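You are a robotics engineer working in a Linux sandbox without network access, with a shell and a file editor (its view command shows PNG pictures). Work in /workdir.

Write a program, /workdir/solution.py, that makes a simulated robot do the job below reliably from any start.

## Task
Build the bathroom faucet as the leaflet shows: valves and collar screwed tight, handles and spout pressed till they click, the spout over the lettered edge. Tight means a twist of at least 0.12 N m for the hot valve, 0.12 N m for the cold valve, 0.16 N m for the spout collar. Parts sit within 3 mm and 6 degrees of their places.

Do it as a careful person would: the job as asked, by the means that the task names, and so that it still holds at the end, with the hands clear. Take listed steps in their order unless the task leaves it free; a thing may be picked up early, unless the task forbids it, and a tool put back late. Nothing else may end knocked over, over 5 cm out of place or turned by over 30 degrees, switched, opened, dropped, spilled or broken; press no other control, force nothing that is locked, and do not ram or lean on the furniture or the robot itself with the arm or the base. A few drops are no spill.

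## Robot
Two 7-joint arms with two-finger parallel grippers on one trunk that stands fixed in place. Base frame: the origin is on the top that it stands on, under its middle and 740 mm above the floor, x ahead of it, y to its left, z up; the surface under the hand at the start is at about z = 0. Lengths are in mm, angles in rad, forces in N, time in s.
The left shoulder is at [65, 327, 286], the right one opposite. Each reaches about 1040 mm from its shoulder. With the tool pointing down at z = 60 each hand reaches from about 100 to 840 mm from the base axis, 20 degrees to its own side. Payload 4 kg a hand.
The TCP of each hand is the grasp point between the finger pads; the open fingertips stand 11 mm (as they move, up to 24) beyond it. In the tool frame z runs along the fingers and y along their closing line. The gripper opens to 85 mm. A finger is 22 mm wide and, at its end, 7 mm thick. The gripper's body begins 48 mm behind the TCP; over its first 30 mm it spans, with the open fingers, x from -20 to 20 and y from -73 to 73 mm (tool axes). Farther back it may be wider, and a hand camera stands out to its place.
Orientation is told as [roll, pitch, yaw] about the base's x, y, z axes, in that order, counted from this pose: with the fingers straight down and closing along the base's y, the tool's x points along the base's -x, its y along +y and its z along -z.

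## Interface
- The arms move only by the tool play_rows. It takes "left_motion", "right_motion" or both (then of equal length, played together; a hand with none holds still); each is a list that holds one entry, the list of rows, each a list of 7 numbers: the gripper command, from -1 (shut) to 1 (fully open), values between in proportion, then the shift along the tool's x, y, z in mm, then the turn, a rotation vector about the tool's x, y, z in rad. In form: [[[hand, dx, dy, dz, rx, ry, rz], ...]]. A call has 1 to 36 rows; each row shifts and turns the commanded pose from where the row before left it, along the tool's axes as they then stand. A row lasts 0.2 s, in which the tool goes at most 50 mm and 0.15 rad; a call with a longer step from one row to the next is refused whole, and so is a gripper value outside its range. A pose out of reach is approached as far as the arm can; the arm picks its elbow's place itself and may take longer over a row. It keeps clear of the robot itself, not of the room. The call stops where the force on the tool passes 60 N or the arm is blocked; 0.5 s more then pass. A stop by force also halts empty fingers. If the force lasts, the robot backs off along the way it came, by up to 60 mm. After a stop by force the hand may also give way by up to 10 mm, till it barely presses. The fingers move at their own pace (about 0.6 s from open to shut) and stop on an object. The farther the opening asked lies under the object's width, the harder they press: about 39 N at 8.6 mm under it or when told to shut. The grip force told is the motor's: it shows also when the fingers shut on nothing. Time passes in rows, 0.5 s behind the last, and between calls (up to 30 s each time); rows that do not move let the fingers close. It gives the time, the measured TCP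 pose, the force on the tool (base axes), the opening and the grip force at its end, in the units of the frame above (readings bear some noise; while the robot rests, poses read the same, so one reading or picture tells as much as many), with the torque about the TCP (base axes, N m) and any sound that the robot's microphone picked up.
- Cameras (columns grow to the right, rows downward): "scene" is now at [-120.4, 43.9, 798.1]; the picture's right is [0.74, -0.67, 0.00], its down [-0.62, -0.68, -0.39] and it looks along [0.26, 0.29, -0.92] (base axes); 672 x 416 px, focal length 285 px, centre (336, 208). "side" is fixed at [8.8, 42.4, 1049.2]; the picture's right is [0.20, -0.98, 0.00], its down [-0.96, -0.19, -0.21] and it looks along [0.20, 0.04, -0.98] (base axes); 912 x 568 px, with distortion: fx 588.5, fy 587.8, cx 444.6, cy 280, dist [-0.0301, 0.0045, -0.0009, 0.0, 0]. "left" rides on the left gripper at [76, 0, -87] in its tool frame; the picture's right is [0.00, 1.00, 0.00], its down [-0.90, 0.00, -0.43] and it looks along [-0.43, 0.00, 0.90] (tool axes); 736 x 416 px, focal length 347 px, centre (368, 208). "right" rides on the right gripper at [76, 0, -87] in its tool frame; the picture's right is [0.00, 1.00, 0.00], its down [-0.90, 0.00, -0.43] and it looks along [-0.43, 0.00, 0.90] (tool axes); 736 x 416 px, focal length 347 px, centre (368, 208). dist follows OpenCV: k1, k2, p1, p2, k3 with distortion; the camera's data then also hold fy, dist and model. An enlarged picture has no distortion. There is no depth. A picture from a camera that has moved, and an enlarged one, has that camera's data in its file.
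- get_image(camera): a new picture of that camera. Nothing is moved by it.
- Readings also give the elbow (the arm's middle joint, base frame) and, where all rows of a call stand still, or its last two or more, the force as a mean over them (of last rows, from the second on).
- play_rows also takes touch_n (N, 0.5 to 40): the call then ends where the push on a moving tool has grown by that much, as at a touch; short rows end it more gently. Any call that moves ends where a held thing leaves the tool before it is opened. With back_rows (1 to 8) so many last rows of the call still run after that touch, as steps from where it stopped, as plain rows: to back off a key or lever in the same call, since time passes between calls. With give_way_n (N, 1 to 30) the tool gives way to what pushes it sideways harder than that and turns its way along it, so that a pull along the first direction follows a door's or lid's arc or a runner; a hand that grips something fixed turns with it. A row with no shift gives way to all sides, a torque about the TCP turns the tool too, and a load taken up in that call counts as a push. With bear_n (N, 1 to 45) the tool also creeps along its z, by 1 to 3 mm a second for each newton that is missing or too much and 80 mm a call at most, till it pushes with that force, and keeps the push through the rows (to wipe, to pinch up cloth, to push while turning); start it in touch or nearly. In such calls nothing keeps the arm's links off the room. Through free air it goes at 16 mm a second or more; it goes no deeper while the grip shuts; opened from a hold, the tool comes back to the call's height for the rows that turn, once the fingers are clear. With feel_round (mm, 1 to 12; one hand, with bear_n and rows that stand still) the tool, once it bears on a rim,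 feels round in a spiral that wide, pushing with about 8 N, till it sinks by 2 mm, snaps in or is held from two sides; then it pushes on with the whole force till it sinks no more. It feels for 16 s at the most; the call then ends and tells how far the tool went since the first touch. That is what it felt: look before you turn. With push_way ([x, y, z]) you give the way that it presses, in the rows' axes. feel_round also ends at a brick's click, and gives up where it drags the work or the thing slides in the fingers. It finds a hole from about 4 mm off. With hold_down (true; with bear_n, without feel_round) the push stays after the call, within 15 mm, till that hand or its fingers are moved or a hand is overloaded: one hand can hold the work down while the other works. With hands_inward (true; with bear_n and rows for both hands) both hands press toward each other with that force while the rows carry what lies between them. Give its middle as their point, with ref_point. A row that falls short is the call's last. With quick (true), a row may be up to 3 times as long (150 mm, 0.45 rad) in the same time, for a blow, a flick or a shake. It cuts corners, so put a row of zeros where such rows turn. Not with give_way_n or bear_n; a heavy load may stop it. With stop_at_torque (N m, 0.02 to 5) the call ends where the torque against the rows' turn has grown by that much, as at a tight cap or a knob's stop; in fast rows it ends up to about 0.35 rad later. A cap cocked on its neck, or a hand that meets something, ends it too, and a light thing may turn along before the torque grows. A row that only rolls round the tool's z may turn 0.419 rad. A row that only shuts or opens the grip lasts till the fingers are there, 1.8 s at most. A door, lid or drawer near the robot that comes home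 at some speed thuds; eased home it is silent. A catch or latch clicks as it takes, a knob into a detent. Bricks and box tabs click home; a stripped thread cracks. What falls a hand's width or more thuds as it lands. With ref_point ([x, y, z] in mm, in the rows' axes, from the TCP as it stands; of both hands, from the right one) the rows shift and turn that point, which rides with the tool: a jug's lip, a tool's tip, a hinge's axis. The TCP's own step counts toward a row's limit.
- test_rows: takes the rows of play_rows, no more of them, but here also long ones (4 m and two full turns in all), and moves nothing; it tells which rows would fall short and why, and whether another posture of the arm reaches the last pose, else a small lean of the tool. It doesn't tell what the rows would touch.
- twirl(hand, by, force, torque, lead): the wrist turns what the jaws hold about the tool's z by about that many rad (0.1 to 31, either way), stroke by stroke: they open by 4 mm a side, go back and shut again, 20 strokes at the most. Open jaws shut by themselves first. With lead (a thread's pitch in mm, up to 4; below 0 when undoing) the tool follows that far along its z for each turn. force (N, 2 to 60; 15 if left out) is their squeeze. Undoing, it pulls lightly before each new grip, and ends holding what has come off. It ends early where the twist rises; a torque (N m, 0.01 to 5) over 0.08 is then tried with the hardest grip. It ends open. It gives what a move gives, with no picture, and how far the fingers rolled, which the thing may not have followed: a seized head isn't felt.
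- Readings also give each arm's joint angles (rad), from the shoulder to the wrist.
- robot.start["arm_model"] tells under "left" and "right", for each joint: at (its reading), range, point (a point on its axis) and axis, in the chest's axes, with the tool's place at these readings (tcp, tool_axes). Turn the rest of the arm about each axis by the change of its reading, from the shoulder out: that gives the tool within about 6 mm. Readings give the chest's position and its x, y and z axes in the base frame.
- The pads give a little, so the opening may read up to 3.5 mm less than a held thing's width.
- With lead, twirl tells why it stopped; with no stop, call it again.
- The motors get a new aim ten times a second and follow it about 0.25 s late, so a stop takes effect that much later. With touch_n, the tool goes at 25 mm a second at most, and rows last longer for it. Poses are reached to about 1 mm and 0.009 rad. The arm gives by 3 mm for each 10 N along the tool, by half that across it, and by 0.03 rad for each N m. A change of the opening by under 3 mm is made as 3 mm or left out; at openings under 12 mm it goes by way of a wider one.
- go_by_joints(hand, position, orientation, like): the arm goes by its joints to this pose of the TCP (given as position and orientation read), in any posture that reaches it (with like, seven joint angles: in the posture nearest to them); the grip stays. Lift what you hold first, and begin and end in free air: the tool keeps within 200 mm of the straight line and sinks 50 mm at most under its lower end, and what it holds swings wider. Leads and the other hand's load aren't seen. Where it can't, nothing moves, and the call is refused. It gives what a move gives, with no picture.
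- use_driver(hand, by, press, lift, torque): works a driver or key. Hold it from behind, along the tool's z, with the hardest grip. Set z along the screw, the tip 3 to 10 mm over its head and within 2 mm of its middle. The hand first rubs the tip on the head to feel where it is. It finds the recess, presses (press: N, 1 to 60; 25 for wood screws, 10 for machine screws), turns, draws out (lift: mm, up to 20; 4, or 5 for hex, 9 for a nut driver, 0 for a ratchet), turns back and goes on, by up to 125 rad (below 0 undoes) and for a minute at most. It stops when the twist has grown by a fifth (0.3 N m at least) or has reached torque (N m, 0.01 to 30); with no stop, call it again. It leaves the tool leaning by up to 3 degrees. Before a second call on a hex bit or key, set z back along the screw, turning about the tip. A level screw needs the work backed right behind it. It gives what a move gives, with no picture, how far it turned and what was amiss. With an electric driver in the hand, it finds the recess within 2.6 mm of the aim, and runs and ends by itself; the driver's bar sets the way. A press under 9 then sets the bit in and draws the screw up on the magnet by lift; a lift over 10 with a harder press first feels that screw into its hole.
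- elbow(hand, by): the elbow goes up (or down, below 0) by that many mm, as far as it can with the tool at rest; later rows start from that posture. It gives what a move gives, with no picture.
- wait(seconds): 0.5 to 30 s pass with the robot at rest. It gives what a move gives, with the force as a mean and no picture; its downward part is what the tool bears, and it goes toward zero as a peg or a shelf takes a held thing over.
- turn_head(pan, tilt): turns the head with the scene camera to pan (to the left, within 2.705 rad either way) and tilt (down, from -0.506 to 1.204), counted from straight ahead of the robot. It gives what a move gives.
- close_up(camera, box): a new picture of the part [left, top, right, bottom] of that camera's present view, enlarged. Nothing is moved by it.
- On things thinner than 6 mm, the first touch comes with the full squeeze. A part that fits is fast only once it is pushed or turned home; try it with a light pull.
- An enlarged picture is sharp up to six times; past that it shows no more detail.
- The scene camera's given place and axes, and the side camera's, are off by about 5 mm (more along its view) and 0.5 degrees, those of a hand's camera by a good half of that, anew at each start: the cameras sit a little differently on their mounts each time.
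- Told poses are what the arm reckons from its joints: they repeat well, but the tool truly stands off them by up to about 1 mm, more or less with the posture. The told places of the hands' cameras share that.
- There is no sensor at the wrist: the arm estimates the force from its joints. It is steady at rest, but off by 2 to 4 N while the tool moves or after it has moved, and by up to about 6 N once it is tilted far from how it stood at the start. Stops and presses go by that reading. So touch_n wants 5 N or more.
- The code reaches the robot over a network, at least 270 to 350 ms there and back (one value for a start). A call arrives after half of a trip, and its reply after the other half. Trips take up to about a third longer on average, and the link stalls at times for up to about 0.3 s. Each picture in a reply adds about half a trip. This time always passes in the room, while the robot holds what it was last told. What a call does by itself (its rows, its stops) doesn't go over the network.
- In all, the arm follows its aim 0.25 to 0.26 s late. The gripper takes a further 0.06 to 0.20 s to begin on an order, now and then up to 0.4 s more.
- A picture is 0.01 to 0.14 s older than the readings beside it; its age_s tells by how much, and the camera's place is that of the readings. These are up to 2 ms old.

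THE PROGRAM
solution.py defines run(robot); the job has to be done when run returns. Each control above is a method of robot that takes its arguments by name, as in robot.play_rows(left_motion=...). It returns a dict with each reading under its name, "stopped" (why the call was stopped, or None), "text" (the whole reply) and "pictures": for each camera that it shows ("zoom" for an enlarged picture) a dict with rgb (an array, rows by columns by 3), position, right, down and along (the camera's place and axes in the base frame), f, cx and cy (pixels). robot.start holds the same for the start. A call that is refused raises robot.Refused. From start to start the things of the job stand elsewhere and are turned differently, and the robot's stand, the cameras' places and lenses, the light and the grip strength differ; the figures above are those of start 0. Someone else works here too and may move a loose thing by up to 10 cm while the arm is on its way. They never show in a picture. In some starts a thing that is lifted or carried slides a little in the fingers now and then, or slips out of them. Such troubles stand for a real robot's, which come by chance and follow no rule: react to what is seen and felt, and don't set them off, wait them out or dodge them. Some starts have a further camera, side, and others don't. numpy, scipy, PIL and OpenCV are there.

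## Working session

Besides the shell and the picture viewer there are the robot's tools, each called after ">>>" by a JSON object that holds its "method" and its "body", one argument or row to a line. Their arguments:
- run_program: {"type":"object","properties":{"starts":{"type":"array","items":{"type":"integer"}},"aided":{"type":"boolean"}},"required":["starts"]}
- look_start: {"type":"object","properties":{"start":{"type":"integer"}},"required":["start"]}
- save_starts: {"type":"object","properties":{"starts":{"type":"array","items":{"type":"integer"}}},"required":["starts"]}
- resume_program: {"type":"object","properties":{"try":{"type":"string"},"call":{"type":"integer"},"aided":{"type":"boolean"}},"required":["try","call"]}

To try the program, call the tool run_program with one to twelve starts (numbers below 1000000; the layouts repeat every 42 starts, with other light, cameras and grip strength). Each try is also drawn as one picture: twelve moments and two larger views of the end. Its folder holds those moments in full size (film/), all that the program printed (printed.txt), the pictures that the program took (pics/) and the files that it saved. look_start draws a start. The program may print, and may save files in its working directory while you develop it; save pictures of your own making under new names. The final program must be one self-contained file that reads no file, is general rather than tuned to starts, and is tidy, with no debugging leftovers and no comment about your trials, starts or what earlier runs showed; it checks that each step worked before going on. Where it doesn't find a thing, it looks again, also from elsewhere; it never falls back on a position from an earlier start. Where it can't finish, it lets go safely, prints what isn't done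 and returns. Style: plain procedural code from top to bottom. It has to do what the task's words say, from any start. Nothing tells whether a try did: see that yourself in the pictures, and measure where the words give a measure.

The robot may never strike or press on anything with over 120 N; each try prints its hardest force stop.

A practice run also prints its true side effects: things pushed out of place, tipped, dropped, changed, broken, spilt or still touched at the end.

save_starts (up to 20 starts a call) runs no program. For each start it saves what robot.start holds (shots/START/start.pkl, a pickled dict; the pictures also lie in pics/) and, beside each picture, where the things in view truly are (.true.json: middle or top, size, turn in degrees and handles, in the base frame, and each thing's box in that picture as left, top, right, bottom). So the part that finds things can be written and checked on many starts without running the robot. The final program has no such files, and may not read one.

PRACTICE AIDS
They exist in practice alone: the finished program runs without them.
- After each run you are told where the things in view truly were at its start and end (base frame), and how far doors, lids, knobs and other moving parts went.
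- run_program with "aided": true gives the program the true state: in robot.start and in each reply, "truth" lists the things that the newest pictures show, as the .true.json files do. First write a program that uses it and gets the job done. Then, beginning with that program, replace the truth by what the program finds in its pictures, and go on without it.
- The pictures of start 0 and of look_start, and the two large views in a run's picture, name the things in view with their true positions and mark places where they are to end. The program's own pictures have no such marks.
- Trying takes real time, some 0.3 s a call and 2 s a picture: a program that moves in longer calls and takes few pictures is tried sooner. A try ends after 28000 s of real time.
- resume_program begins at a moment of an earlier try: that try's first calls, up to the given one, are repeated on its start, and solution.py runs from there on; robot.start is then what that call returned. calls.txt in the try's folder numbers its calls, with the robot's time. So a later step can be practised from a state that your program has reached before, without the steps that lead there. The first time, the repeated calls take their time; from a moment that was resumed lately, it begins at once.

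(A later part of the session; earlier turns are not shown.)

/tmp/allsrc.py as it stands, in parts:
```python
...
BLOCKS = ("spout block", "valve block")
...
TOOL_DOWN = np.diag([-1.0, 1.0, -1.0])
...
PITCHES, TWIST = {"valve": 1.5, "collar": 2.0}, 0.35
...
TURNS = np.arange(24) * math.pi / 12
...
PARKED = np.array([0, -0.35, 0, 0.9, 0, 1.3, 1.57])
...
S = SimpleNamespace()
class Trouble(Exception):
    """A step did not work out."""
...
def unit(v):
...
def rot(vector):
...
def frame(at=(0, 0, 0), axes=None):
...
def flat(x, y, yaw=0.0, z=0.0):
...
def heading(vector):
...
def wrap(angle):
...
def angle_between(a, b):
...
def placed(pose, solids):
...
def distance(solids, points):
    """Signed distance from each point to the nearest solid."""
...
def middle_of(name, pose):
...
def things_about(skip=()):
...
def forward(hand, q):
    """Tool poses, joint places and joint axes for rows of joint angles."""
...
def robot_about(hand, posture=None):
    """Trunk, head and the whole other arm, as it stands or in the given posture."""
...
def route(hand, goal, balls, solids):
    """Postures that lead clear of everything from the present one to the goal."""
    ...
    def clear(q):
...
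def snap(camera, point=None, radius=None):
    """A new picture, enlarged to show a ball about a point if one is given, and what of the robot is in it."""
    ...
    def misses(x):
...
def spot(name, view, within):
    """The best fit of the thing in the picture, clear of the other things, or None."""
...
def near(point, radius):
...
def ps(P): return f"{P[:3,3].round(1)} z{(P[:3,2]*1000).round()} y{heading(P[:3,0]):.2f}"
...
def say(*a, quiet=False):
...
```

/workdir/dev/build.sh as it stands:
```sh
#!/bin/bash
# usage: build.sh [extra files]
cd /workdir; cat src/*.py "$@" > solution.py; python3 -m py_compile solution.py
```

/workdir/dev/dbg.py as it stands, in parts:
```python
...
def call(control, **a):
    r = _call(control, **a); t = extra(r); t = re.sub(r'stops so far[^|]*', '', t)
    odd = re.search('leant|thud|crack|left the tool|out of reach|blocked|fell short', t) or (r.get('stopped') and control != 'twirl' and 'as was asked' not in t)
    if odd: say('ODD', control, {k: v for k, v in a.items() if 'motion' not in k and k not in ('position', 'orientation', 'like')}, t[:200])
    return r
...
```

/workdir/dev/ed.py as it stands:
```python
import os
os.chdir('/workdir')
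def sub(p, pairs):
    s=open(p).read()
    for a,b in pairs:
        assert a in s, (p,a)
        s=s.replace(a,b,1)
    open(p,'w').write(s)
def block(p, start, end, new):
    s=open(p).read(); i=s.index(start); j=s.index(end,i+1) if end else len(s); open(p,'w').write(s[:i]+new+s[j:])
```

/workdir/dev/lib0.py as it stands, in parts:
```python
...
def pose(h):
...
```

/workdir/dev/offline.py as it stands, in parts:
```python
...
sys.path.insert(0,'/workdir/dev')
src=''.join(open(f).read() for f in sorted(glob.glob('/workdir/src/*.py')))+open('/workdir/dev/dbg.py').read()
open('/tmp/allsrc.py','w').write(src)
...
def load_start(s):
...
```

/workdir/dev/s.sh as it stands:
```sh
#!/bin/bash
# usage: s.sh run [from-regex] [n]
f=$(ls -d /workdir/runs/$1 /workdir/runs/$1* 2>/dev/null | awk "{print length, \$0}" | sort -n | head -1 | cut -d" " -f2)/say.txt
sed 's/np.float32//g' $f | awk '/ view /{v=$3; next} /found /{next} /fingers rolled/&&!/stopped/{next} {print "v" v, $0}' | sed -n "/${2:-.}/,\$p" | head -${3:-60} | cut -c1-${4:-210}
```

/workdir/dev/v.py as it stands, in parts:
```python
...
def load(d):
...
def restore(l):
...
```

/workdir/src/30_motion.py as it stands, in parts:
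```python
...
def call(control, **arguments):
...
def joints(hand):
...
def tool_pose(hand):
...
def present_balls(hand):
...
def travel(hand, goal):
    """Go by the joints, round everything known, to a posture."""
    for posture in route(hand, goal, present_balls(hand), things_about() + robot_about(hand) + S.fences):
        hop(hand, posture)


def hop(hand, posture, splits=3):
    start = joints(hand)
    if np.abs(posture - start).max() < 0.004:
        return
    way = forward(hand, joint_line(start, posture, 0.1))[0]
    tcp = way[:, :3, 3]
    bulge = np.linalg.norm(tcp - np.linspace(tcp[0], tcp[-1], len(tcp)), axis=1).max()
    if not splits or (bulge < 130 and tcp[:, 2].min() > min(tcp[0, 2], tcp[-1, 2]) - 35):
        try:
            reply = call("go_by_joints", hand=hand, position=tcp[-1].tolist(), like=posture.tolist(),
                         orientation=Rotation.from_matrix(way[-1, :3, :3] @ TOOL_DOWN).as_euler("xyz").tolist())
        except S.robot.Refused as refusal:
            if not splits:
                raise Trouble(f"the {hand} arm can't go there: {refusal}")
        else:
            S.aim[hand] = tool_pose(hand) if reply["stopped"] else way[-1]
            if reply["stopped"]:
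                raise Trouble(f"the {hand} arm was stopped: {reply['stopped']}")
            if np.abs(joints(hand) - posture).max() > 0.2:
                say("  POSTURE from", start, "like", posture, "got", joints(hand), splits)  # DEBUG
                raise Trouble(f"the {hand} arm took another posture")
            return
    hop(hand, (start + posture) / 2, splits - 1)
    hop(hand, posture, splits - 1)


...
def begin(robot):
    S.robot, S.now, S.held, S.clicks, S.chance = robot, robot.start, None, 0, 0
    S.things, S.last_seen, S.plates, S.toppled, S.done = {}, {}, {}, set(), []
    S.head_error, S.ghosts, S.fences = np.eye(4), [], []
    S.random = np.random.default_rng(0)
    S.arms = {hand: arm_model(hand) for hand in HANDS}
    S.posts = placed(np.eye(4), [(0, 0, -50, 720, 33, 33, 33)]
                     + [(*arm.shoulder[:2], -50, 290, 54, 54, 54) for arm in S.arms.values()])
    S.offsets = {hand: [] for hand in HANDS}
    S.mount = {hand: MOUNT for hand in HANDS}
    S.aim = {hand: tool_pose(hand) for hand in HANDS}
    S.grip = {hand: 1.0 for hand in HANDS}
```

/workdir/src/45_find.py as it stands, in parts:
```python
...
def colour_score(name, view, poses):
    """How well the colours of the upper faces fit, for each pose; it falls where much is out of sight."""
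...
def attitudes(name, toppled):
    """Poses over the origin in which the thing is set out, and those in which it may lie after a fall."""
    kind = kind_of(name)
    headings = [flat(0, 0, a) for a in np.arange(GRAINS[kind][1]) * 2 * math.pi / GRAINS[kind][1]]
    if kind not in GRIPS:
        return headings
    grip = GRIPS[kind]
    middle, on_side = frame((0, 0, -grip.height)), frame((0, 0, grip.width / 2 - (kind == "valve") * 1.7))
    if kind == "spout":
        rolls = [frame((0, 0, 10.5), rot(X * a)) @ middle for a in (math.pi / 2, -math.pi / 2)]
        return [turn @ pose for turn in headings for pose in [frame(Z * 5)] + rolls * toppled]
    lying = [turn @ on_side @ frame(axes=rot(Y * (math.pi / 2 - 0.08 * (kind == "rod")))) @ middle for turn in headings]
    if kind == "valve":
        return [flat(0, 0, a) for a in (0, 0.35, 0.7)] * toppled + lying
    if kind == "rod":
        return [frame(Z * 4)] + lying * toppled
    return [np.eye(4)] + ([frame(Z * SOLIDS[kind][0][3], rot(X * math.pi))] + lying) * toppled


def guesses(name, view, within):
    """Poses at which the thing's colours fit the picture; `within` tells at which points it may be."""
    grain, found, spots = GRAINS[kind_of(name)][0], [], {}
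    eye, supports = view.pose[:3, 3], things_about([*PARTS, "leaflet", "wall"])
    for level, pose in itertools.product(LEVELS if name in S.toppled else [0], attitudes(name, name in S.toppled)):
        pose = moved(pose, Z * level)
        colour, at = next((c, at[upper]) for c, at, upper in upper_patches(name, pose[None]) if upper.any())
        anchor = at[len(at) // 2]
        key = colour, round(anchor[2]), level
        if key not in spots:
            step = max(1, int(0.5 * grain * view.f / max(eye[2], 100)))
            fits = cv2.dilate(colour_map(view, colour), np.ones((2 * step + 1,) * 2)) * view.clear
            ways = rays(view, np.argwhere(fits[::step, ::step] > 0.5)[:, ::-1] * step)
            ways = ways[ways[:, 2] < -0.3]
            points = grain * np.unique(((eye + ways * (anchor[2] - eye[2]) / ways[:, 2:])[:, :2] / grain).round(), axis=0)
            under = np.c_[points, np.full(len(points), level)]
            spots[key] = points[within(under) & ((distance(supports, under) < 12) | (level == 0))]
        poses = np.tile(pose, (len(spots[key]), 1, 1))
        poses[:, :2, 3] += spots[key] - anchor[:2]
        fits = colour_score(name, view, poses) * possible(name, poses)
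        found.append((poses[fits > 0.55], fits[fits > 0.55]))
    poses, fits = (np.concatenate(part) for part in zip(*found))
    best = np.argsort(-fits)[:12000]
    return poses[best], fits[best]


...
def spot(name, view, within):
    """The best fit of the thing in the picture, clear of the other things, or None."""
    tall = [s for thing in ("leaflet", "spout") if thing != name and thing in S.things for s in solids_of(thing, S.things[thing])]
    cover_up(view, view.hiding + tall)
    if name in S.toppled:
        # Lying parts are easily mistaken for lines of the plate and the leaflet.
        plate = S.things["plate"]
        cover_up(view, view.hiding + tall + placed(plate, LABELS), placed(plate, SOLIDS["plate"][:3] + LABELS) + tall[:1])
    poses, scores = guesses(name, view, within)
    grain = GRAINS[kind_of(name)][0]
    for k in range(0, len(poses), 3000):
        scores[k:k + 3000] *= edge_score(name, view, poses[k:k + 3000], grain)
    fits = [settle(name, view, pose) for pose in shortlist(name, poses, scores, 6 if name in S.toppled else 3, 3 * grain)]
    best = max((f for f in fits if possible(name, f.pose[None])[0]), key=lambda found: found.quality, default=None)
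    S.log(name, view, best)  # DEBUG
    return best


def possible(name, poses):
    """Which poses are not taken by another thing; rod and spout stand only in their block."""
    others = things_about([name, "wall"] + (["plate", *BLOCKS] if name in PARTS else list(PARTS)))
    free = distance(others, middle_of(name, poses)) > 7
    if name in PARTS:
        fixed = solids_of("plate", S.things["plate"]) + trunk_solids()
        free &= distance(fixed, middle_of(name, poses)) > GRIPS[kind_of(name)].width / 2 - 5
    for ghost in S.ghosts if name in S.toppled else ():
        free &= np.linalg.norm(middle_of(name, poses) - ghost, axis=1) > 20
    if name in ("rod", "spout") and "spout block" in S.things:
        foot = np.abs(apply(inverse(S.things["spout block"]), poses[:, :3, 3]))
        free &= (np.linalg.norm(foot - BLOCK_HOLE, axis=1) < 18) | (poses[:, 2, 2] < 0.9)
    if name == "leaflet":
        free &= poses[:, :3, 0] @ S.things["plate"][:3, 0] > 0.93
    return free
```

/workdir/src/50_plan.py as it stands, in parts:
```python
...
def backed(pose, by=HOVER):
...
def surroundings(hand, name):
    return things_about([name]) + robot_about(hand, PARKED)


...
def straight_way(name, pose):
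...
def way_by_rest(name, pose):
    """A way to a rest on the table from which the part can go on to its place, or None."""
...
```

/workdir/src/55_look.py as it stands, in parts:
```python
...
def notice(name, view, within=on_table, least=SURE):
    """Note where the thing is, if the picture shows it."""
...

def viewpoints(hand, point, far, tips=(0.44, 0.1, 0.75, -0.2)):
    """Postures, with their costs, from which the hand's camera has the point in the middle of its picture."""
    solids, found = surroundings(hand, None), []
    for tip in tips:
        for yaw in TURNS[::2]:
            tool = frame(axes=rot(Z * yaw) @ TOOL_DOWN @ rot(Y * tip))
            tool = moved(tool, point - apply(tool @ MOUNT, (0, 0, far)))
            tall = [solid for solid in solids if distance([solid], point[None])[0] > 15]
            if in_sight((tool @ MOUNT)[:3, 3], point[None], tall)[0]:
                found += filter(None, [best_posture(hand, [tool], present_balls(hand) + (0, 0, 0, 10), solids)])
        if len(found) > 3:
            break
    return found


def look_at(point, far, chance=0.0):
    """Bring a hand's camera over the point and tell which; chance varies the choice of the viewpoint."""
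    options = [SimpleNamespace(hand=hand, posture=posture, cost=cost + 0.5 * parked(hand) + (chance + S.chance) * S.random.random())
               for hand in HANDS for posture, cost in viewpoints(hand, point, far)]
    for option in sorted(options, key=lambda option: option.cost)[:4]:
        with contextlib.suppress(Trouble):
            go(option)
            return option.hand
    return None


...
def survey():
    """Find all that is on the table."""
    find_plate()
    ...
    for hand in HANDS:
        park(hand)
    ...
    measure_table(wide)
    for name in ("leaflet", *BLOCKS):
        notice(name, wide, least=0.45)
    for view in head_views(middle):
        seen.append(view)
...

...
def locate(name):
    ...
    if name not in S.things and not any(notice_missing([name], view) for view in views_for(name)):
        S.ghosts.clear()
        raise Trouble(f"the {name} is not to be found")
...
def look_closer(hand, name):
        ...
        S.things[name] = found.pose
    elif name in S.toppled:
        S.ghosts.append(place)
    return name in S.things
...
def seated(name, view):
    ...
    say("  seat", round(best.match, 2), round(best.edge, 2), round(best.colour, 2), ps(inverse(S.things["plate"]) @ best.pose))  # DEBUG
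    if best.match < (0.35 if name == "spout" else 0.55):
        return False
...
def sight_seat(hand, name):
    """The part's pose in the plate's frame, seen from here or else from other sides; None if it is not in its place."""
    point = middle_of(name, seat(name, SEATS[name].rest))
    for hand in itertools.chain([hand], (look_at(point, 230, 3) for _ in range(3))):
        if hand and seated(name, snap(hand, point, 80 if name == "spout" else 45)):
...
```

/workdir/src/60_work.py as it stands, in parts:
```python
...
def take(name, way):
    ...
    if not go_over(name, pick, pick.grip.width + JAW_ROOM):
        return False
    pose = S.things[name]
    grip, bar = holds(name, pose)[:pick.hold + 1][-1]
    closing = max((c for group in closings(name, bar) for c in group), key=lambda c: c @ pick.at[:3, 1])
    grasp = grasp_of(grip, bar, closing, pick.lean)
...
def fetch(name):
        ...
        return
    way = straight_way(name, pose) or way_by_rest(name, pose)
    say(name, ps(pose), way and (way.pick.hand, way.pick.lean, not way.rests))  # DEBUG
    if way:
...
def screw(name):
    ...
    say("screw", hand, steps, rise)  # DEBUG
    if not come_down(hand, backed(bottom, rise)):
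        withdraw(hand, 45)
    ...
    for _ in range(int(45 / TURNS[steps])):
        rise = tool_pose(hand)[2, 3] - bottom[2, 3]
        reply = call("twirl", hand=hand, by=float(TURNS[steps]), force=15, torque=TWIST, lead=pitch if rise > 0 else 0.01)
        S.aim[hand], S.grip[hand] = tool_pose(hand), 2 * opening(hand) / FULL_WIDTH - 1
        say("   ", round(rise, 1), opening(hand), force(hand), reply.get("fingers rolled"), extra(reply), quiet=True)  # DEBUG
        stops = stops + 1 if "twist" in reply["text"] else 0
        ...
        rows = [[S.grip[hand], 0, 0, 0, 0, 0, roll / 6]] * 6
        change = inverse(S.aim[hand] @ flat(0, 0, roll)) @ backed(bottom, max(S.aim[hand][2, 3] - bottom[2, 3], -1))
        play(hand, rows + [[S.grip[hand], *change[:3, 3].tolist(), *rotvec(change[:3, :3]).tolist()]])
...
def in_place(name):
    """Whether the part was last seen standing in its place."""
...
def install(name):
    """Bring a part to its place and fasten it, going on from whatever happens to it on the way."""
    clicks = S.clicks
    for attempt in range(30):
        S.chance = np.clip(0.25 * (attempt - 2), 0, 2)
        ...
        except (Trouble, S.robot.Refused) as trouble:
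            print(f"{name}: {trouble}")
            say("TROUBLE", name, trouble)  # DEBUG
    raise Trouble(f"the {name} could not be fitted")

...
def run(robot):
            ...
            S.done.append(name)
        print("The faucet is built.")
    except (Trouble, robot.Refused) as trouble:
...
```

```bash
cd /workdir/dev; cat > q3.py <<'E'
import re,glob
for f in sorted(glob.glob('/workdir/runs/02[45]*/say.txt')):
    L=open(f).read().replace('np.float32','').split('\n'); o=[]
    for i,b in enumerate(L):
        if re.search(r' stops \d',b):
            s=[l for l in L[:i] if ' seat ' in l][-1]; r=[l for l in L[:i] if 'fingers rolled' in l][-1].split()[1]
            o.append(re.search(r'\[(.*?)\]',s).group(1).split()[2]+f'({r},{b.split()[-1]})')
    print(f.split('/')[-2],*o)
E
python3 q3.py; cat > q4.py <<'E'
from v import *
V,F=load('025_start7'); r,T=load_start(7); V,F=load('025_start7'); t=T['cold valve']; print(ps(t), middle_of('cold valve',t))
for k in (32,34,37,39,41,61,63,65,85,87,129):
    v=restore(V[k]); S.toppled=set(); S.things.pop('cold valve',None); t0=time.time()
    f=spot('cold valve',v,near(middle_of('cold valve',t),50))
    print(k,V[k]['tag'],f and (round(f.quality,2),round(f.match,2),(middle_of('cold valve',f.pose)-middle_of('cold valve',t)).round(1),round(angle_between(f.pose[:3,2],t[:3,2]),2)),round(time.time()-t0,1))
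E
OMP_NUM_THREADS=1 python3 q4.py | sed 's/np.float[0-9]*//g'
```

```text
024_start0 41.(3.40,13) 38.5(0.50,15) 37.7(0.10,13)
024_start1 39.6(2.60,12) 39.9(0.90,12) 39.(1.10,12)
024_start18 40.4(1.10,13) 40.1(0.90,13) 39.4(0.10,13)
024_start21 40.7(3.50,13) 41.2(0.70,12) 38.7(-0.30,12)
024_start3 38.1(3.70,12) 38.3(2.70,13) 37.9(5.50,12)
024_start30 40.(0.40,12) 40.8(1.00,12) 38.(2.70,12)
024_start4 42.2(2.60,12) 42.7(2.50,1) 41.1(2.10,1) 40.9(3.00,12) 39.4(1.90,12)
024_start5 39.4(1.20,12) 39.2(3.20,13) 37.7(0.90,13)
025_start1 40.1(1.00,12)
025_start11 40.3(2.00,12) 41.5(1.10,12) 38.3(0.50,12)
025_start12 40.6(3.10,13) 40.3(0.80,13) 39.2(1.50,12)
025_start2 41.6(1.50,12) 40.1(0.90,14) 38.2(2.90,12)
025_start3 37.9(1.70,12) 39.3(2.40,14) 37.8(5.10,13)
025_start33 42.3(2.70,13) 39.1(2.90,1) 41.2(-0.20,12) 39.2(0.80,13)
025_start4 37.6(1.40,12) 42.3(0.10,1) 42.(2.00,1) 40.2(3.00,12) 37.8(13.70,10) 38.4(-1.60,2)
025_start41 39.2(2.00,14) 40.4(1.10,13) 38.4(1.80,12)
025_start7 40.3(2.60,12) 42.2(1.90,13) 41.9(1.70,1) 38.5(1.80,12)
025_start9 41.7(2.30,13)
[397.2  52.8   6.7] z[-890.  -31.  454.] y-3.11 [379.34  52.19  15.78]
32 right None 0.1
34 right ((0.25), (0.29), array([ 4.9, -1.3, -5.5]), 0.47) 0.2
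37 right ((0.57), (0.65), array([ 0.8, -0.4, -3.5]), 0.09) 0.2
39 right ((0.64), (0.76), array([-1. ,  0. ,  0.1]), 0.08) 0.2
41 right ((0.29), (0.34), array([ 3.7,  0.2, -3. ]), 0.44) 0.4
61 left ((0.43), (0.47), array([ 2.5, -0.9, -1.8]), 0.27) 0.3
63 left ((0.36), (0.34), array([ 4.2, -1.2, -4.2]), 0.48) 0.4
65 right ((0.6), (0.68), array([ 1.4,  0.4, -2.8]), 0.09) 0.2
85 right ((0.39), (0.4), array([ 4. ,  5.6, -6.4]), 0.27) 0.3
87 right ((0.45), (0.56), array([ 6. ,  3.7, -0.9]), 0.27) 0.4
129 right ((0.5), (0.72), array([ 3.9,  3.9, -2.2]), 0.15) 0.4
```

```bash
cd /workdir/dev; cat > e1.py <<'E'
from ed import *
sub('/workdir/src/45_find.py', [
('''        return [flat(0, 0, a) for a in (0, 0.35, 0.7)] * toppled + lying
''', '''        leaning = [turn @ frame(Z * 16, rot(Y * 1.12)) @ middle @ flat(0, 0, a) for turn in headings for a in (0, 0.35, 0.7)]
        return [flat(0, 0, a) for a in (0, 0.35, 0.7)] * toppled + lying + leaning
'''),
('''        fits = colour_score(name, view, poses) * possible(name, poses)
''', '''        if 0.2 < pose[2, 2] < 0.8:
            poses = poses[distance(supports, poses[:, :3, 3] + 36 * pose[:3, 2] - 10 * Z) < 6]
        fits = colour_score(name, view, poses) * possible(name, poses)
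'''),
('''    for ghost in S.ghosts if name in S.toppled else ():
        free &= np.linalg.norm(middle_of(name, poses) - ghost, axis=1) > 20
''', '''    free &= misses_at(name, poses) < 2
'''),
('''def possible(name, poses):''', '''def misses_at(name, poses):
    """How often the part was sought in vain at each pose."""
    return sum(np.linalg.norm(middle_of(name, poses) - place, axis=-1) < 20 for thing, place in S.misses if thing == name)


def possible(name, poses):'''),
])
sub('/workdir/src/30_motion.py', [
('''S.head_error, S.ghosts, S.fences = np.eye(4), [], []''', '''S.head_error, S.misses, S.fences, S.bumps = np.eye(4), [], [], []'''),
('''    for posture in route(hand, goal, present_balls(hand), things_about() + robot_about(hand) + S.fences):
        hop(hand, posture)
''', '''    if len(S.bumps) > 2:
        raise Trouble("the arms keep meeting something unseen")
    for posture in route(hand, goal, present_balls(hand), things_about() + robot_about(hand) + S.fences + S.bumps):
        hop(hand, posture)
'''),
('''def hop(hand, posture, splits=3):
    start = joints(hand)''', '''def go_by_joints(hand, posture):
    pose = forward(hand, posture)[0][0]
    reply = call("go_by_joints", hand=hand, position=pose[:3, 3].tolist(), like=posture.tolist(),
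                 orientation=Rotation.from_matrix(pose[:3, :3] @ TOOL_DOWN).as_euler("xyz").tolist())
    S.aim[hand] = tool_pose(hand) if reply["stopped"] else pose
    return reply["stopped"]


def hop(hand, posture, splits=3):
    """Go straight by the joints, in halves where the robot won't; if the arm meets something, back off and note it."""
    start = joints(hand)'''),
])
block('/workdir/src/30_motion.py', '''        try:
            reply = call("go_by_joints", hand=hand, position=tcp''', '''    hop(hand, (start + posture) / 2''', '''        try:
            stopped = go_by_joints(hand, posture)
        except S.robot.Refused as refusal:
            if not splits:
                raise Trouble(f"the {hand} arm can't go there: {refusal}")
        else:
            if stopped and "left the tool" not in stopped:
                here = tool_pose(hand)[:3, 3]
                S.bumps += placed(frame(here + 70 * unit(tcp[-1] - here)), [(0, 0, -70, 70, 70, 70, 70)])
                go_by_joints(hand, start)
            if stopped:
                raise Trouble(f"the {hand} arm was stopped: {stopped}")
            if np.linalg.norm(np.diff(forward(hand, [posture, joints(hand)])[1][:, 3], axis=0)) > 60:
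                say("  POSTURE from", start, "like", posture, "got", joints(hand), splits)  # DEBUG
                raise Trouble(f"the {hand} arm took another posture")
            return
''')
sub('/workdir/src/50_plan.py', [
('''    return things_about([name]) + robot_about(hand, PARKED)''', '''    return things_about([name]) + robot_about(hand, PARKED) + S.bumps'''),
])
sub('/workdir/src/55_look.py', [
('''        S.ghosts.clear()''', '''        S.misses.clear()'''),
('''    elif name in S.toppled:
        S.ghosts.append(place)''', '''    else:
        S.misses.append((name, place))'''),
('''    if best.match < (0.35 if name == "spout" else 0.55):''', '''    if best.match < {"spout": 0.45, "rod": 0.68}.get(name, 0.55):'''),
('''def viewpoints(hand, point, far, tips=(0.44, 0.1, 0.75, -0.2)):''', '''def viewpoints(hand, point, far, tips):'''),
('''def look_at(point, far, chance=0.0):''', '''def look_at(point, far, chance=0.0, tips=(0.44, 0.1, 0.75, -0.2)):'''),
('''viewpoints(hand, point, far)]''', '''viewpoints(hand, point, far, tips)]'''),
('''(look_at(point, 230, 3) for _ in range(3))''', '''(look_at(point, 230, 3 * k, (-0.1, 0.1, 0.9)) for k in range(3))'''),
])
sub('/workdir/src/60_work.py', [
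('''    if name in S.toppled:
        S.ghosts.append(middle_of(name, pose))
''', '''    S.misses.append((name, middle_of(name, pose)))
'''),
('''    way = straight_way(name, pose) or way_by_rest(name, pose)
''', '''    first, second = (way_by_rest, straight_way) if misses_at(name, pose) else (straight_way, way_by_rest)
    way = first(name, pose) or second(name, pose)
'''),
('''        rise = tool_pose(hand)[2, 3] - bottom[2, 3]
        reply = call("twirl", hand=hand, by=float(TURNS[steps]), force=15, torque=TWIST, lead=pitch if rise > 0 else 0.01)
''', '''        reply = call("twirl", hand=hand, by=float(TURNS[steps]), force=15, torque=TWIST, lead=pitch if rise > 0 else 0.01)
        rise = max(rise - pitch * abs(reply.get("fingers rolled", 0)) / (2 * math.pi), 0)
'''),
('''say("   ", round(rise, 1), opening''', '''say("   ", round(tool_pose(hand)[2, 3] - bottom[2, 3], 1), round(rise, 1), opening'''),
('''backed(bottom, max(S.aim[hand][2, 3] - bottom[2, 3], -1))''', '''backed(bottom, rise)'''),
])
E
python3 e1.py; OMP_NUM_THREADS=1 python3 q4.py | sed 's/np.float[0-9]*//g'; grep -n ghosts *.py ../src/* | cut -c1-100
```

```text
[397.2  52.8   6.7] z[-890.  -31.  454.] y-3.11 [379.34  52.19  15.78]
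32 right None 0.2
34 right ((0.69), (0.86), array([-1.6,  0.6,  2.3]), 0.11) 0.4
37 right ((0.64), (0.76), array([-0.6, -0.3, -0. ]), 0.09) 0.4
39 right ((0.66), (0.79), array([-1. ,  0.1,  0.8]), 0.1) 0.4
41 right ((0.61), (0.75), array([0. , 0.9, 0. ]), 0.11) 0.5
61 left ((0.45), (0.52), array([ 2.8, -1.8,  1.2]), 0.24) 0.4
63 left ((0.62), (0.74), array([ 1. , -1.2, -0.2]), 0.09) 0.5
65 right ((0.64), (0.73), array([ 0.3,  0.5, -0. ]), 0.08) 0.5
85 right ((0.44), (0.49), array([ 4.9,  4.9, -1. ]), 0.22) 0.5
87 right ((0.41), (0.49), array([ 4.1,  4.3, -0.4]), 0.1) 0.5
129 right ((0.5), (0.59), array([ 6. ,  3.8, -1.6]), 0.27) 0.5
e1.py:12:('''    for ghost in S.ghosts if name in S.toppled else ():
e1.py:24:('''S.head_error, S.ghosts, S.fences = np.eye(4), [], []''', '''S.head_error, S.misses, S.f
e1.py:67:('''        S.ghosts.clear()''', '''        S.misses.clear()'''),
e1.py:69:        S.ghosts.append(place)''', '''    else:
e1.py:79:        S.ghosts.append(middle_of(name, pose))
```

```bash
cd /workdir/dev; cat > q5.py <<'E'
from v import *
seen=set()
for d in sorted(glob.glob('/workdir/runs/02[345]_*'),reverse=True):
    s=int(d.split('start')[-1])
    if s in seen: continue
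    seen.add(s)
    r,T=load_start(s); V,F=load(d); o=f'{s}:'
    ks=sorted({f['n'] for f in F if f['name']=='leaflet'})
    for k in ks:
        v=restore(V[k]); S.things={n:p for n,p in V[k+2]['things'].items() if n in('plate','wall')}; S.table=V[k+2]['table']
        if S.table is None: continue
        f=spot('leaflet',v,on_table)
        o+=f" v{k} "+(f"q{f.quality:.2f} {(f.pose[:2,3]-T['leaflet'][:2,3]).round()} {wrap(heading(f.pose[:3,0])-heading(T['leaflet'][:3,0])):.2f}" if f else 'None')
    print(o)
E
OMP_NUM_THREADS=1 python3 q5.py
```

```text
9: v0 q0.76 [-1. -1.] 0.00 v2 q0.74 [-1. -1.] 0.01
7: v0 q0.40 [   9. -130.] -0.03 v2 q0.67 [30. -3.] -0.02
41: v0 q0.57 [ 6. 16.] -0.01 v2 q0.59 [ 5. 15.] -0.02
4: v0 q0.24 [-202. -291.] -0.08 v2 q0.59 [ 1. 14.] -0.01
33: v0 q0.76 [11. -5.] 0.01 v2 q0.61 [ 19. -10.] 0.05
3: v0 q0.59 [-1.  5.] 0.01 v2 q0.47 [13. 23.] -0.00
2: v0 q0.40 [  8. -17.] 0.02 v2 q0.64 [19. -9.] 0.00
12: v0 q0.77 [ 6. -8.] -0.01 v2 q0.73 [19. -7.] -0.01
11: v0 q0.77 [-7.  0.] 0.00 v2 q0.65 [-2.  5.] -0.03
1: v0 q0.61 [15. -3.] -0.01 v2 q0.69 [-1.  1.] -0.01
5: v0 q0.57 [ 6. -0.] -0.01 v2 q0.67 [ 7. -4.] -0.01
30: v0 q0.62 [ -6. -10.] 0.04 v2 q0.71 [-1. -8.] 0.00
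21: v0 q0.60 [17. 10.] -0.01 v2 q0.68 [18.  2.] 0.00
18: v0 q0.67 [  6. -10.] -0.04 v2 q0.71 [  9. -14.] 0.00
0: v0 q0.69 [14.  4.] -0.00 v2 q0.68 [22. -3.] -0.00
```

```bash
cd /workdir/dev; cat > e1.py <<'E'
from ed import *
sub('/workdir/src/55_look.py', [
('''    for name in ("leaflet", *BLOCKS):
        notice(name, wide, least=0.45)
''', '''    for name in BLOCKS:
        notice(name, wide, least=0.45)
    for pan in (0.4, -0.4, 0.8, -0.8):
        if notice("leaflet", wide, least=0.45):
            break
        call("turn_head", pan=pan, tilt=1.0)
        wide = snap("scene")
'''),
])
sub('/workdir/src/60_work.py', [
('''            return False
    return in_place(name) and (kind''', '''            return False
    if kind == "rod":
        sight_seat(None, name)
    return in_place(name) and (kind'''),
('''    clicks = S.clicks
    for attempt in range(30):''', '''    clicks, last = S.clicks, "it is not fast"
    for attempt in range(30):'''),
('''            print(f"{name}: {trouble}")
''', '''            last = trouble
'''),
('''could not be fitted")''', '''could not be fitted ({last})")'''),
('''        print("The faucet is built.")''', '''        if sight_seat(None, "rod") is None:
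            S.done.remove("rod")
            install("rod")
        print("The faucet is built.")'''),
])
sub('/workdir/dev/dbg.py', [
('''and 'as was asked' not in t)''', '''and 'as was asked' not in t and 'sank and bears' not in t)'''),
('''t = re.sub(r'stops so far[^|]*', '', t)''', '''t = re.sub(r'stops so far[^|]*\\|?', '', t)'''),
])
E
python3 e1.py; ./build.sh dev/dbg.py
```

```text
(no output)
```

>>> {"method": "run_program", "body": {
  "starts": [1,3,4,7,41,16,35,10]
}}

```text
start 1: the program ran to its end; ended at 1055 s after 389 calls; force stops 0; side effects: none; picture: runs/026_start1/film.png
truly, at the start (base frame, mm): valve cover middle [129.0, 128.0, 19.0], turned 120.0 degrees; valve cover middle [443.0, 292.0, 19.0], turned -29.0 degrees; plug rod middle [446.0, -174.0, 41.0], turned -70.0 degrees; hot valve middle [426.0, 358.0, 12.0], turned -94.0 degrees; hot faucet handle middle [386.0, 117.0, 13.0], turned -105.0 degrees; cold valve middle [150.0, 286.0, 12.0], turned -23.0 degrees; cold faucet handle middle [150.0, -107.0, 13.0], turned -143.0 degrees; spout collar middle [410.0, 211.0, 13.0], turned 176.0 degrees; faucet spout middle [387.0, -115.0, 80.0], turned -70.0 degrees; spout block middle [433.0, -136.0, 17.0], turned -70.0 degrees; valve block middle [262.0, 315.0, 10.0], turned -90.0 degrees; leaflet middle [657.0, 17.0, 133.0], turned -89.0 degrees
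truly, at the end (base frame, mm): valve cover middle [302.0, 4.0, 57.0], turned 89.0 degrees; valve cover middle [302.0, 155.0, 57.0], turned -59.0 degrees; plug rod middle [340.0, 80.0, 74.0], turned -101.0 degrees; hot valve middle [302.0, 155.0, 66.0], turned -136.0 degrees; hot faucet handle middle [302.0, 155.0, 90.0], turned -135.0 degrees; cold valve middle [302.0, 5.0, 66.0], turned -60.0 degrees; cold faucet handle middle [302.0, 5.0, 90.0], turned -113.0 degrees; spout collar middle [302.0, 80.0, 52.0], turned 177.0 degrees; faucet spout middle [268.0, 79.0, 111.0], turned -89.0 degrees
The faucet is built.

start 3: the program ran to its end; ended at 1057 s after 415 calls; force stops 0; side effects: none; picture: runs/026_start3/film.png
truly, at the start (base frame, mm): valve cover middle [141.0, 129.0, 19.0], turned -169.0 degrees; valve cover middle [221.0, 76.0, 19.0], turned 176.0 degrees; plug rod middle [658.0, -24.0, 41.0], turned -22.0 degrees; hot valve middle [271.0, -180.0, 12.0], turned -2.0 degrees; hot faucet handle middle [381.0, 131.0, 13.0], turned 160.0 degrees; cold valve middle [65.0, 105.0, 12.0], turned -32.0 degrees; cold faucet handle middle [741.0, -164.0, 13.0], turned -138.0 degrees; spout collar middle [137.0, -15.0, 13.0], turned 57.0 degrees; faucet spout middle [575.0, -29.0, 80.0], turned -22.0 degrees; leaflet middle [446.0, 295.0, 133.0], turned -7.0 degrees; spout block middle [621.0, -9.0, 17.0], turned -22.0 degrees; valve block middle [135.0, -88.0, 10.0], turned 0.0 degrees
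truly, at the end (base frame, mm): valve cover middle [294.0, -48.0, 57.0], turned 161.0 degrees; valve cover middle [445.0, -48.0, 57.0], turned 131.0 degrees; plug rod middle [370.0, -10.0, 74.0], turned -23.0 degrees; hot valve middle [295.0, -48.0, 66.0], turned -45.0 degrees; hot faucet handle middle [295.0, -48.0, 90.0], turned 145.0 degrees; cold valve middle [445.0, -48.0, 66.0], turned 45.0 degrees; cold faucet handle middle [445.0, -48.0, 90.0], turned -122.0 degrees; spout collar middle [370.0, -48.0, 52.0], turned 87.0 degrees; faucet spout middle [370.0, -82.0, 111.0], turned 1.0 degrees
The faucet is built.

start 4: the program ran to its end; ended at 1154 s after 449 calls; force stops 0; side effects: none; picture: runs/026_start4/film.png
truly, at the start (base frame, mm): valve cover middle [435.0, 84.0, 19.0], turned 12.0 degrees; valve cover middle [193.0, 123.0, 19.0], turned 151.0 degrees; plug rod middle [762.0, -9.0, 41.0], turned -18.0 degrees; hot valve middle [591.0, 108.0, 12.0], turned -64.0 degrees; hot faucet handle middle [447.0, -189.0, 13.0], turned -56.0 degrees; cold valve middle [221.0, 42.0, 12.0], turned -2.0 degrees; cold faucet handle middle [737.0, -193.0, 13.0], turned -73.0 degrees; spout collar middle [372.0, -179.0, 13.0], turned -160.0 degrees; faucet spout middle [679.0, -20.0, 80.0], turned -18.0 degrees; leaflet middle [578.0, 264.0, 133.0], turned 4.0 degrees; valve block middle [235.0, -88.0, 10.0], turned 0.0 degrees; spout block middle [723.0, 3.0, 17.0], turned -18.0 degrees
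truly, at the end (base frame, mm): valve cover middle [395.0, -48.0, 57.0], turned 12.0 degrees; valve cover middle [545.0, -48.0, 57.0], turned 106.0 degrees; plug rod middle [470.0, -10.0, 74.0], turned 3.0 degrees; hot valve middle [395.0, -48.0, 66.0], turned -134.0 degrees; hot faucet handle middle [395.0, -48.0, 90.0], turned -26.0 degrees; cold valve middle [545.0, -48.0, 66.0], turned -2.0 degrees; cold faucet handle middle [545.0, -48.0, 90.0], turned -58.0 degrees; spout collar middle [470.0, -48.0, 52.0], turned -131.0 degrees; faucet spout middle [470.0, -82.0, 111.0], turned 1.0 degrees
The faucet is built.

start 7: the program ran to its end; ended at 1114 s after 423 calls; force stops 0; side effects: none; picture: runs/026_start7/film.png
truly, at the start (base frame, mm): valve cover middle [409.0, 234.0, 19.0], turned 23.0 degrees; valve cover middle [479.0, -38.0, 19.0], turned 165.0 degrees; plug rod middle [316.0, -217.0, 41.0], turned -107.0 degrees; hot valve middle [419.0, 154.0, 12.0], turned 33.0 degrees; hot faucet handle middle [155.0, -54.0, 13.0], turned 164.0 degrees; cold valve middle [374.0, 52.0, 19.0], turned -88.0 degrees; cold faucet handle middle [208.0, 155.0, 13.0], turned -168.0 degrees; spout collar middle [152.0, 373.0, 13.0], turned 66.0 degrees; faucet spout middle [304.0, -135.0, 80.0], turned -107.0 degrees; spout block middle [328.0, -179.0, 17.0], turned -107.0 degrees; valve block middle [262.0, 315.0, 10.0], turned -90.0 degrees; leaflet middle [643.0, 113.0, 133.0], turned -96.0 degrees
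truly, at the end (base frame, mm): valve cover middle [302.0, 5.0, 57.0], turned 23.0 degrees; valve cover middle [302.0, 154.0, 57.0], turned -166.0 degrees; plug rod middle [340.0, 80.0, 74.0], turned -106.0 degrees; hot valve middle [302.0, 155.0, 66.0], turned 91.0 degrees; hot faucet handle middle [302.0, 155.0, 90.0], turned 84.0 degrees; cold valve middle [302.0, 5.0, 66.0], turned -104.0 degrees; cold faucet handle middle [302.0, 5.0, 90.0], turned 177.0 degrees; spout collar middle [302.0, 80.0, 52.0], turned 52.0 degrees; faucet spout middle [268.0, 80.0, 111.0], turned -90.0 degrees
The faucet is built.

start 41: the program ran to its end; ended at 1142 s after 469 calls; force stops 0; side effects: none; picture: runs/026_start41/film.png
truly, at the start (base frame, mm): valve cover middle [466.0, -139.0, 19.0], turned -35.0 degrees; valve cover middle [355.0, -221.0, 19.0], turned -154.0 degrees; plug rod middle [720.0, -36.0, 41.0], turned 24.0 degrees; hot valve middle [479.0, 79.0, 12.0], turned 123.0 degrees; hot faucet handle middle [585.0, 65.0, 13.0], turned 87.0 degrees; cold valve middle [319.0, -72.0, 12.0], turned -161.0 degrees; cold faucet handle middle [789.0, -226.0, 13.0], turned -83.0 degrees; spout collar middle [270.0, -189.0, 13.0], turned -6.0 degrees; faucet spout middle [665.0, -99.0, 80.0], turned 24.0 degrees; leaflet middle [446.0, 291.0, 133.0], turned 1.0 degrees; valve block middle [235.0, -88.0, 10.0], turned 0.0 degrees; spout block middle [683.0, -53.0, 17.0], turned 24.0 degrees
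truly, at the end (base frame, mm): valve cover middle [395.0, -48.0, 57.0], turned -80.0 degrees; valve cover middle [545.0, -48.0, 57.0], turned -139.0 degrees; plug rod middle [469.0, -10.0, 74.0], turned 12.0 degrees; hot valve middle [395.0, -48.0, 66.0], turned 120.0 degrees; hot faucet handle middle [395.0, -48.0, 90.0], turned 71.0 degrees; cold valve middle [545.0, -48.0, 66.0], turned 62.0 degrees; cold faucet handle middle [545.0, -48.0, 90.0], turned -39.0 degrees; spout collar middle [470.0, -48.0, 52.0], turned 165.0 degrees; faucet spout middle [471.0, -82.0, 111.0], turned 1.0 degrees
The faucet is built.

start 16: the program ran to its end; ended at 1219 s after 487 calls; force stops 0; side effects: none; picture: runs/026_start16/film.png
truly, at the start (base frame, mm): valve cover middle [313.0, 617.0, 19.0], turned 121.0 degrees; valve cover middle [432.0, 448.0, 19.0], turned 79.0 degrees; plug rod middle [413.0, 21.0, 41.0], turned -105.0 degrees; hot valve middle [172.0, 280.0, 12.0], turned -83.0 degrees; hot faucet handle middle [314.0, 12.0, 13.0], turned 177.0 degrees; cold valve middle [180.0, 368.0, 12.0], turned -157.0 degrees; cold faucet handle middle [208.0, 7.0, 13.0], turned -93.0 degrees; spout collar middle [358.0, 512.0, 13.0], turned -91.0 degrees; faucet spout middle [397.0, 103.0, 80.0], turned -105.0 degrees; spout block middle [423.0, 60.0, 17.0], turned -105.0 degrees; valve block middle [262.0, 465.0, 10.0], turned -90.0 degrees; leaflet middle [623.0, 174.0, 133.0], turned -84.0 degrees
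truly, at the end (base frame, mm): valve cover middle [302.0, 154.0, 57.0], turned 57.0 degrees; valve cover middle [301.0, 305.0, 57.0], turned 49.0 degrees; plug rod middle [340.0, 230.0, 74.0], turned -86.0 degrees; hot valve middle [302.0, 305.0, 66.0], turned -74.0 degrees; hot faucet handle middle [302.0, 305.0, 90.0], turned -167.0 degrees; cold valve middle [302.0, 155.0, 66.0], turned -128.0 degrees; cold faucet handle middle [302.0, 155.0, 90.0], turned -91.0 degrees; spout collar middle [302.0, 230.0, 52.0], turned -132.0 degrees; faucet spout middle [268.0, 229.0, 111.0], turned -89.0 degrees
The faucet is built.

start 35: the program ran to its end; ended at 1040 s after 402 calls; force stops 0; side effects: none; picture: runs/026_start35/film.png
truly, at the start (base frame, mm): valve cover middle [334.0, 305.0, 19.0], turned -68.0 degrees; valve cover middle [395.0, 77.0, 19.0], turned -16.0 degrees; plug rod middle [409.0, -177.0, 41.0], turned -109.0 degrees; hot valve middle [391.0, -11.0, 12.0], turned 148.0 degrees; hot faucet handle middle [280.0, -301.0, 13.0], turned -31.0 degrees; cold valve middle [395.0, 224.0, 12.0], turned 44.0 degrees; cold faucet handle middle [70.0, -197.0, 13.0], turned 91.0 degrees; spout collar middle [404.0, 332.0, 13.0], turned -49.0 degrees; faucet spout middle [400.0, -95.0, 80.0], turned -109.0 degrees; leaflet middle [648.0, 183.0, 133.0], turned -89.0 degrees; spout block middle [422.0, -140.0, 17.0], turned -109.0 degrees; valve block middle [262.0, 315.0, 10.0], turned -90.0 degrees
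truly, at the end (base frame, mm): valve cover middle [302.0, 4.0, 57.0], turned -67.0 degrees; valve cover middle [302.0, 155.0, 57.0], turned -46.0 degrees; plug rod middle [340.0, 80.0, 74.0], turned -109.0 degrees; hot valve middle [302.0, 155.0, 66.0], turned -164.0 degrees; hot faucet handle middle [302.0, 155.0, 90.0], turned 14.0 degrees; cold valve middle [302.0, 5.0, 66.0], turned 46.0 degrees; cold faucet handle middle [302.0, 5.0, 90.0], turned 151.0 degrees; spout collar middle [302.0, 80.0, 52.0], turned -108.0 degrees; faucet spout middle [268.0, 79.0, 111.0], turned -89.0 degrees
The faucet is built.

start 10: the program ran to its end; ended at 1068 s after 397 calls; force stops 0; side effects: none; picture: runs/026_start10/film.png
truly, at the start (base frame, mm): valve cover middle [377.0, 236.0, 19.0], turned -59.0 degrees; valve cover middle [436.0, 74.0, 19.0], turned -23.0 degrees; plug rod middle [387.0, -192.0, 41.0], turned -64.0 degrees; hot valve middle [395.0, 385.0, 12.0], turned 166.0 degrees; hot faucet handle middle [240.0, -254.0, 13.0], turned -98.0 degrees; cold valve middle [217.0, -20.0, 12.0], turned 35.0 degrees; cold faucet handle middle [480.0, 5.0, 13.0], turned -120.0 degrees; spout collar middle [168.0, 186.0, 13.0], turned 170.0 degrees; faucet spout middle [322.0, -140.0, 80.0], turned -64.0 degrees; spout block middle [370.0, -156.0, 17.0], turned -64.0 degrees; leaflet middle [661.0, 82.0, 133.0], turned -90.0 degrees; valve block middle [262.0, 315.0, 10.0], turned -90.0 degrees
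truly, at the end (base frame, mm): valve cover middle [302.0, 4.0, 57.0], turned -112.0 degrees; valve cover middle [302.0, 155.0, 57.0], turned -14.0 degrees; plug rod middle [340.0, 80.0, 74.0], turned -19.0 degrees; hot valve middle [302.0, 155.0, 66.0], turned -165.0 degrees; hot faucet handle middle [302.0, 155.0, 90.0], turned -53.0 degrees; cold valve middle [302.0, 5.0, 66.0], turned -58.0 degrees; cold faucet handle middle [302.0, 5.0, 90.0], turned -105.0 degrees; spout collar middle [302.0, 80.0, 52.0], turned 156.0 degrees; faucet spout middle [268.0, 79.0, 111.0], turned -89.0 degrees
The faucet is built.
```

```bash
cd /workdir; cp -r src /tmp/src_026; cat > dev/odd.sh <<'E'
#!/bin/bash
# usage: odd.sh run  -- the unusual lines of each try
for d in /workdir/runs/$1_*; do echo "== ${d##*/} $(grep ' cpu ' $d/say.txt)"; /workdir/dev/s.sh ${d##*/} . 9999 ${2:-150} | grep -E "TROUBLE|ODD|POSTURE|CRASH|NOT CAL|drag|felt|note |more|lowered (-?[3-9]|[0-9][0-9])|press (45)" | head -${3:-14}; done
E
chmod +x dev/odd.sh; dev/odd.sh 026
```

```text
== 026_start1 1055 cpu 41.17
== 026_start10 1068 cpu 41.34
v17 137   lowered 3.00 [-1.1  3.2  1.8]
v22 328   drag right [-31.82  31.82   0.  ] 0
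== 026_start16 1219 cpu 60.80
v44 693 ODD go_by_joints {'hand': 'left'} stopped (left hand): the held thing left the tool; the commanded pose is now the measured one
v44 693 TROUBLE collar the left arm was stopped: stopped (left hand): the held thing left the tool; the commanded pose is now the measured one
v44 693 TROUBLE collar the collar has slipped out
v81 1102     press 45 [-1.6 -0.1 45.4] [301.1, 155.6, 126.5] heard: snap
== 026_start3 1057 cpu 48.08
== 026_start35 1040 cpu 43.92
v16 91   drag right [38.97 22.5   0.  ] 0
== 026_start4 1154 cpu 51.40
v30 160   lowered 4.00 [-1.  -0.8  1.4]
v84 1048   lowered 25.00 [-1.3  1.4 -0.1]
v87 1056   lowered 25.10 [0.  0.8 0.6]
v87 1064   felt the left tool went since the first touch: [-0.8, -2.4, -25.2] | stopped in row 2 (left hand): it sank and bears again, or is held from
== 026_start41 1142 cpu 64.08
v22 343   drag left [ -0. -45.   0.] 0
v32 427   lowered 3.10 [ 4.1 -1.9 -0.3]
v39 628 ODD go_by_joints {'hand': 'left'} stopped (left hand): the held thing left the tool; the commanded pose is now the measured one
v39 628 TROUBLE collar the left arm was stopped: stopped (left hand): the held thing left the tool; the commanded pose is now the measured one
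v39 628 TROUBLE collar the collar has slipped out
v40 630   drag left [-43.47 -11.65   0.  ] 0
v42 638   drag left [ 38.97 -22.5    0.  ] 0
v87 1079 ODD play_rows {} stopped in row 1 (right hand): the held thing left the tool; the commanded pose is now the measured one
v87 1079 TROUBLE rod the rod has slipped out
== 026_start7 1114 cpu 49.21
v31 343   drag right [ 11.65 -43.47   0.  ] 0
v35 362   drag right [ 11.65 -43.47   0.  ] 0
```

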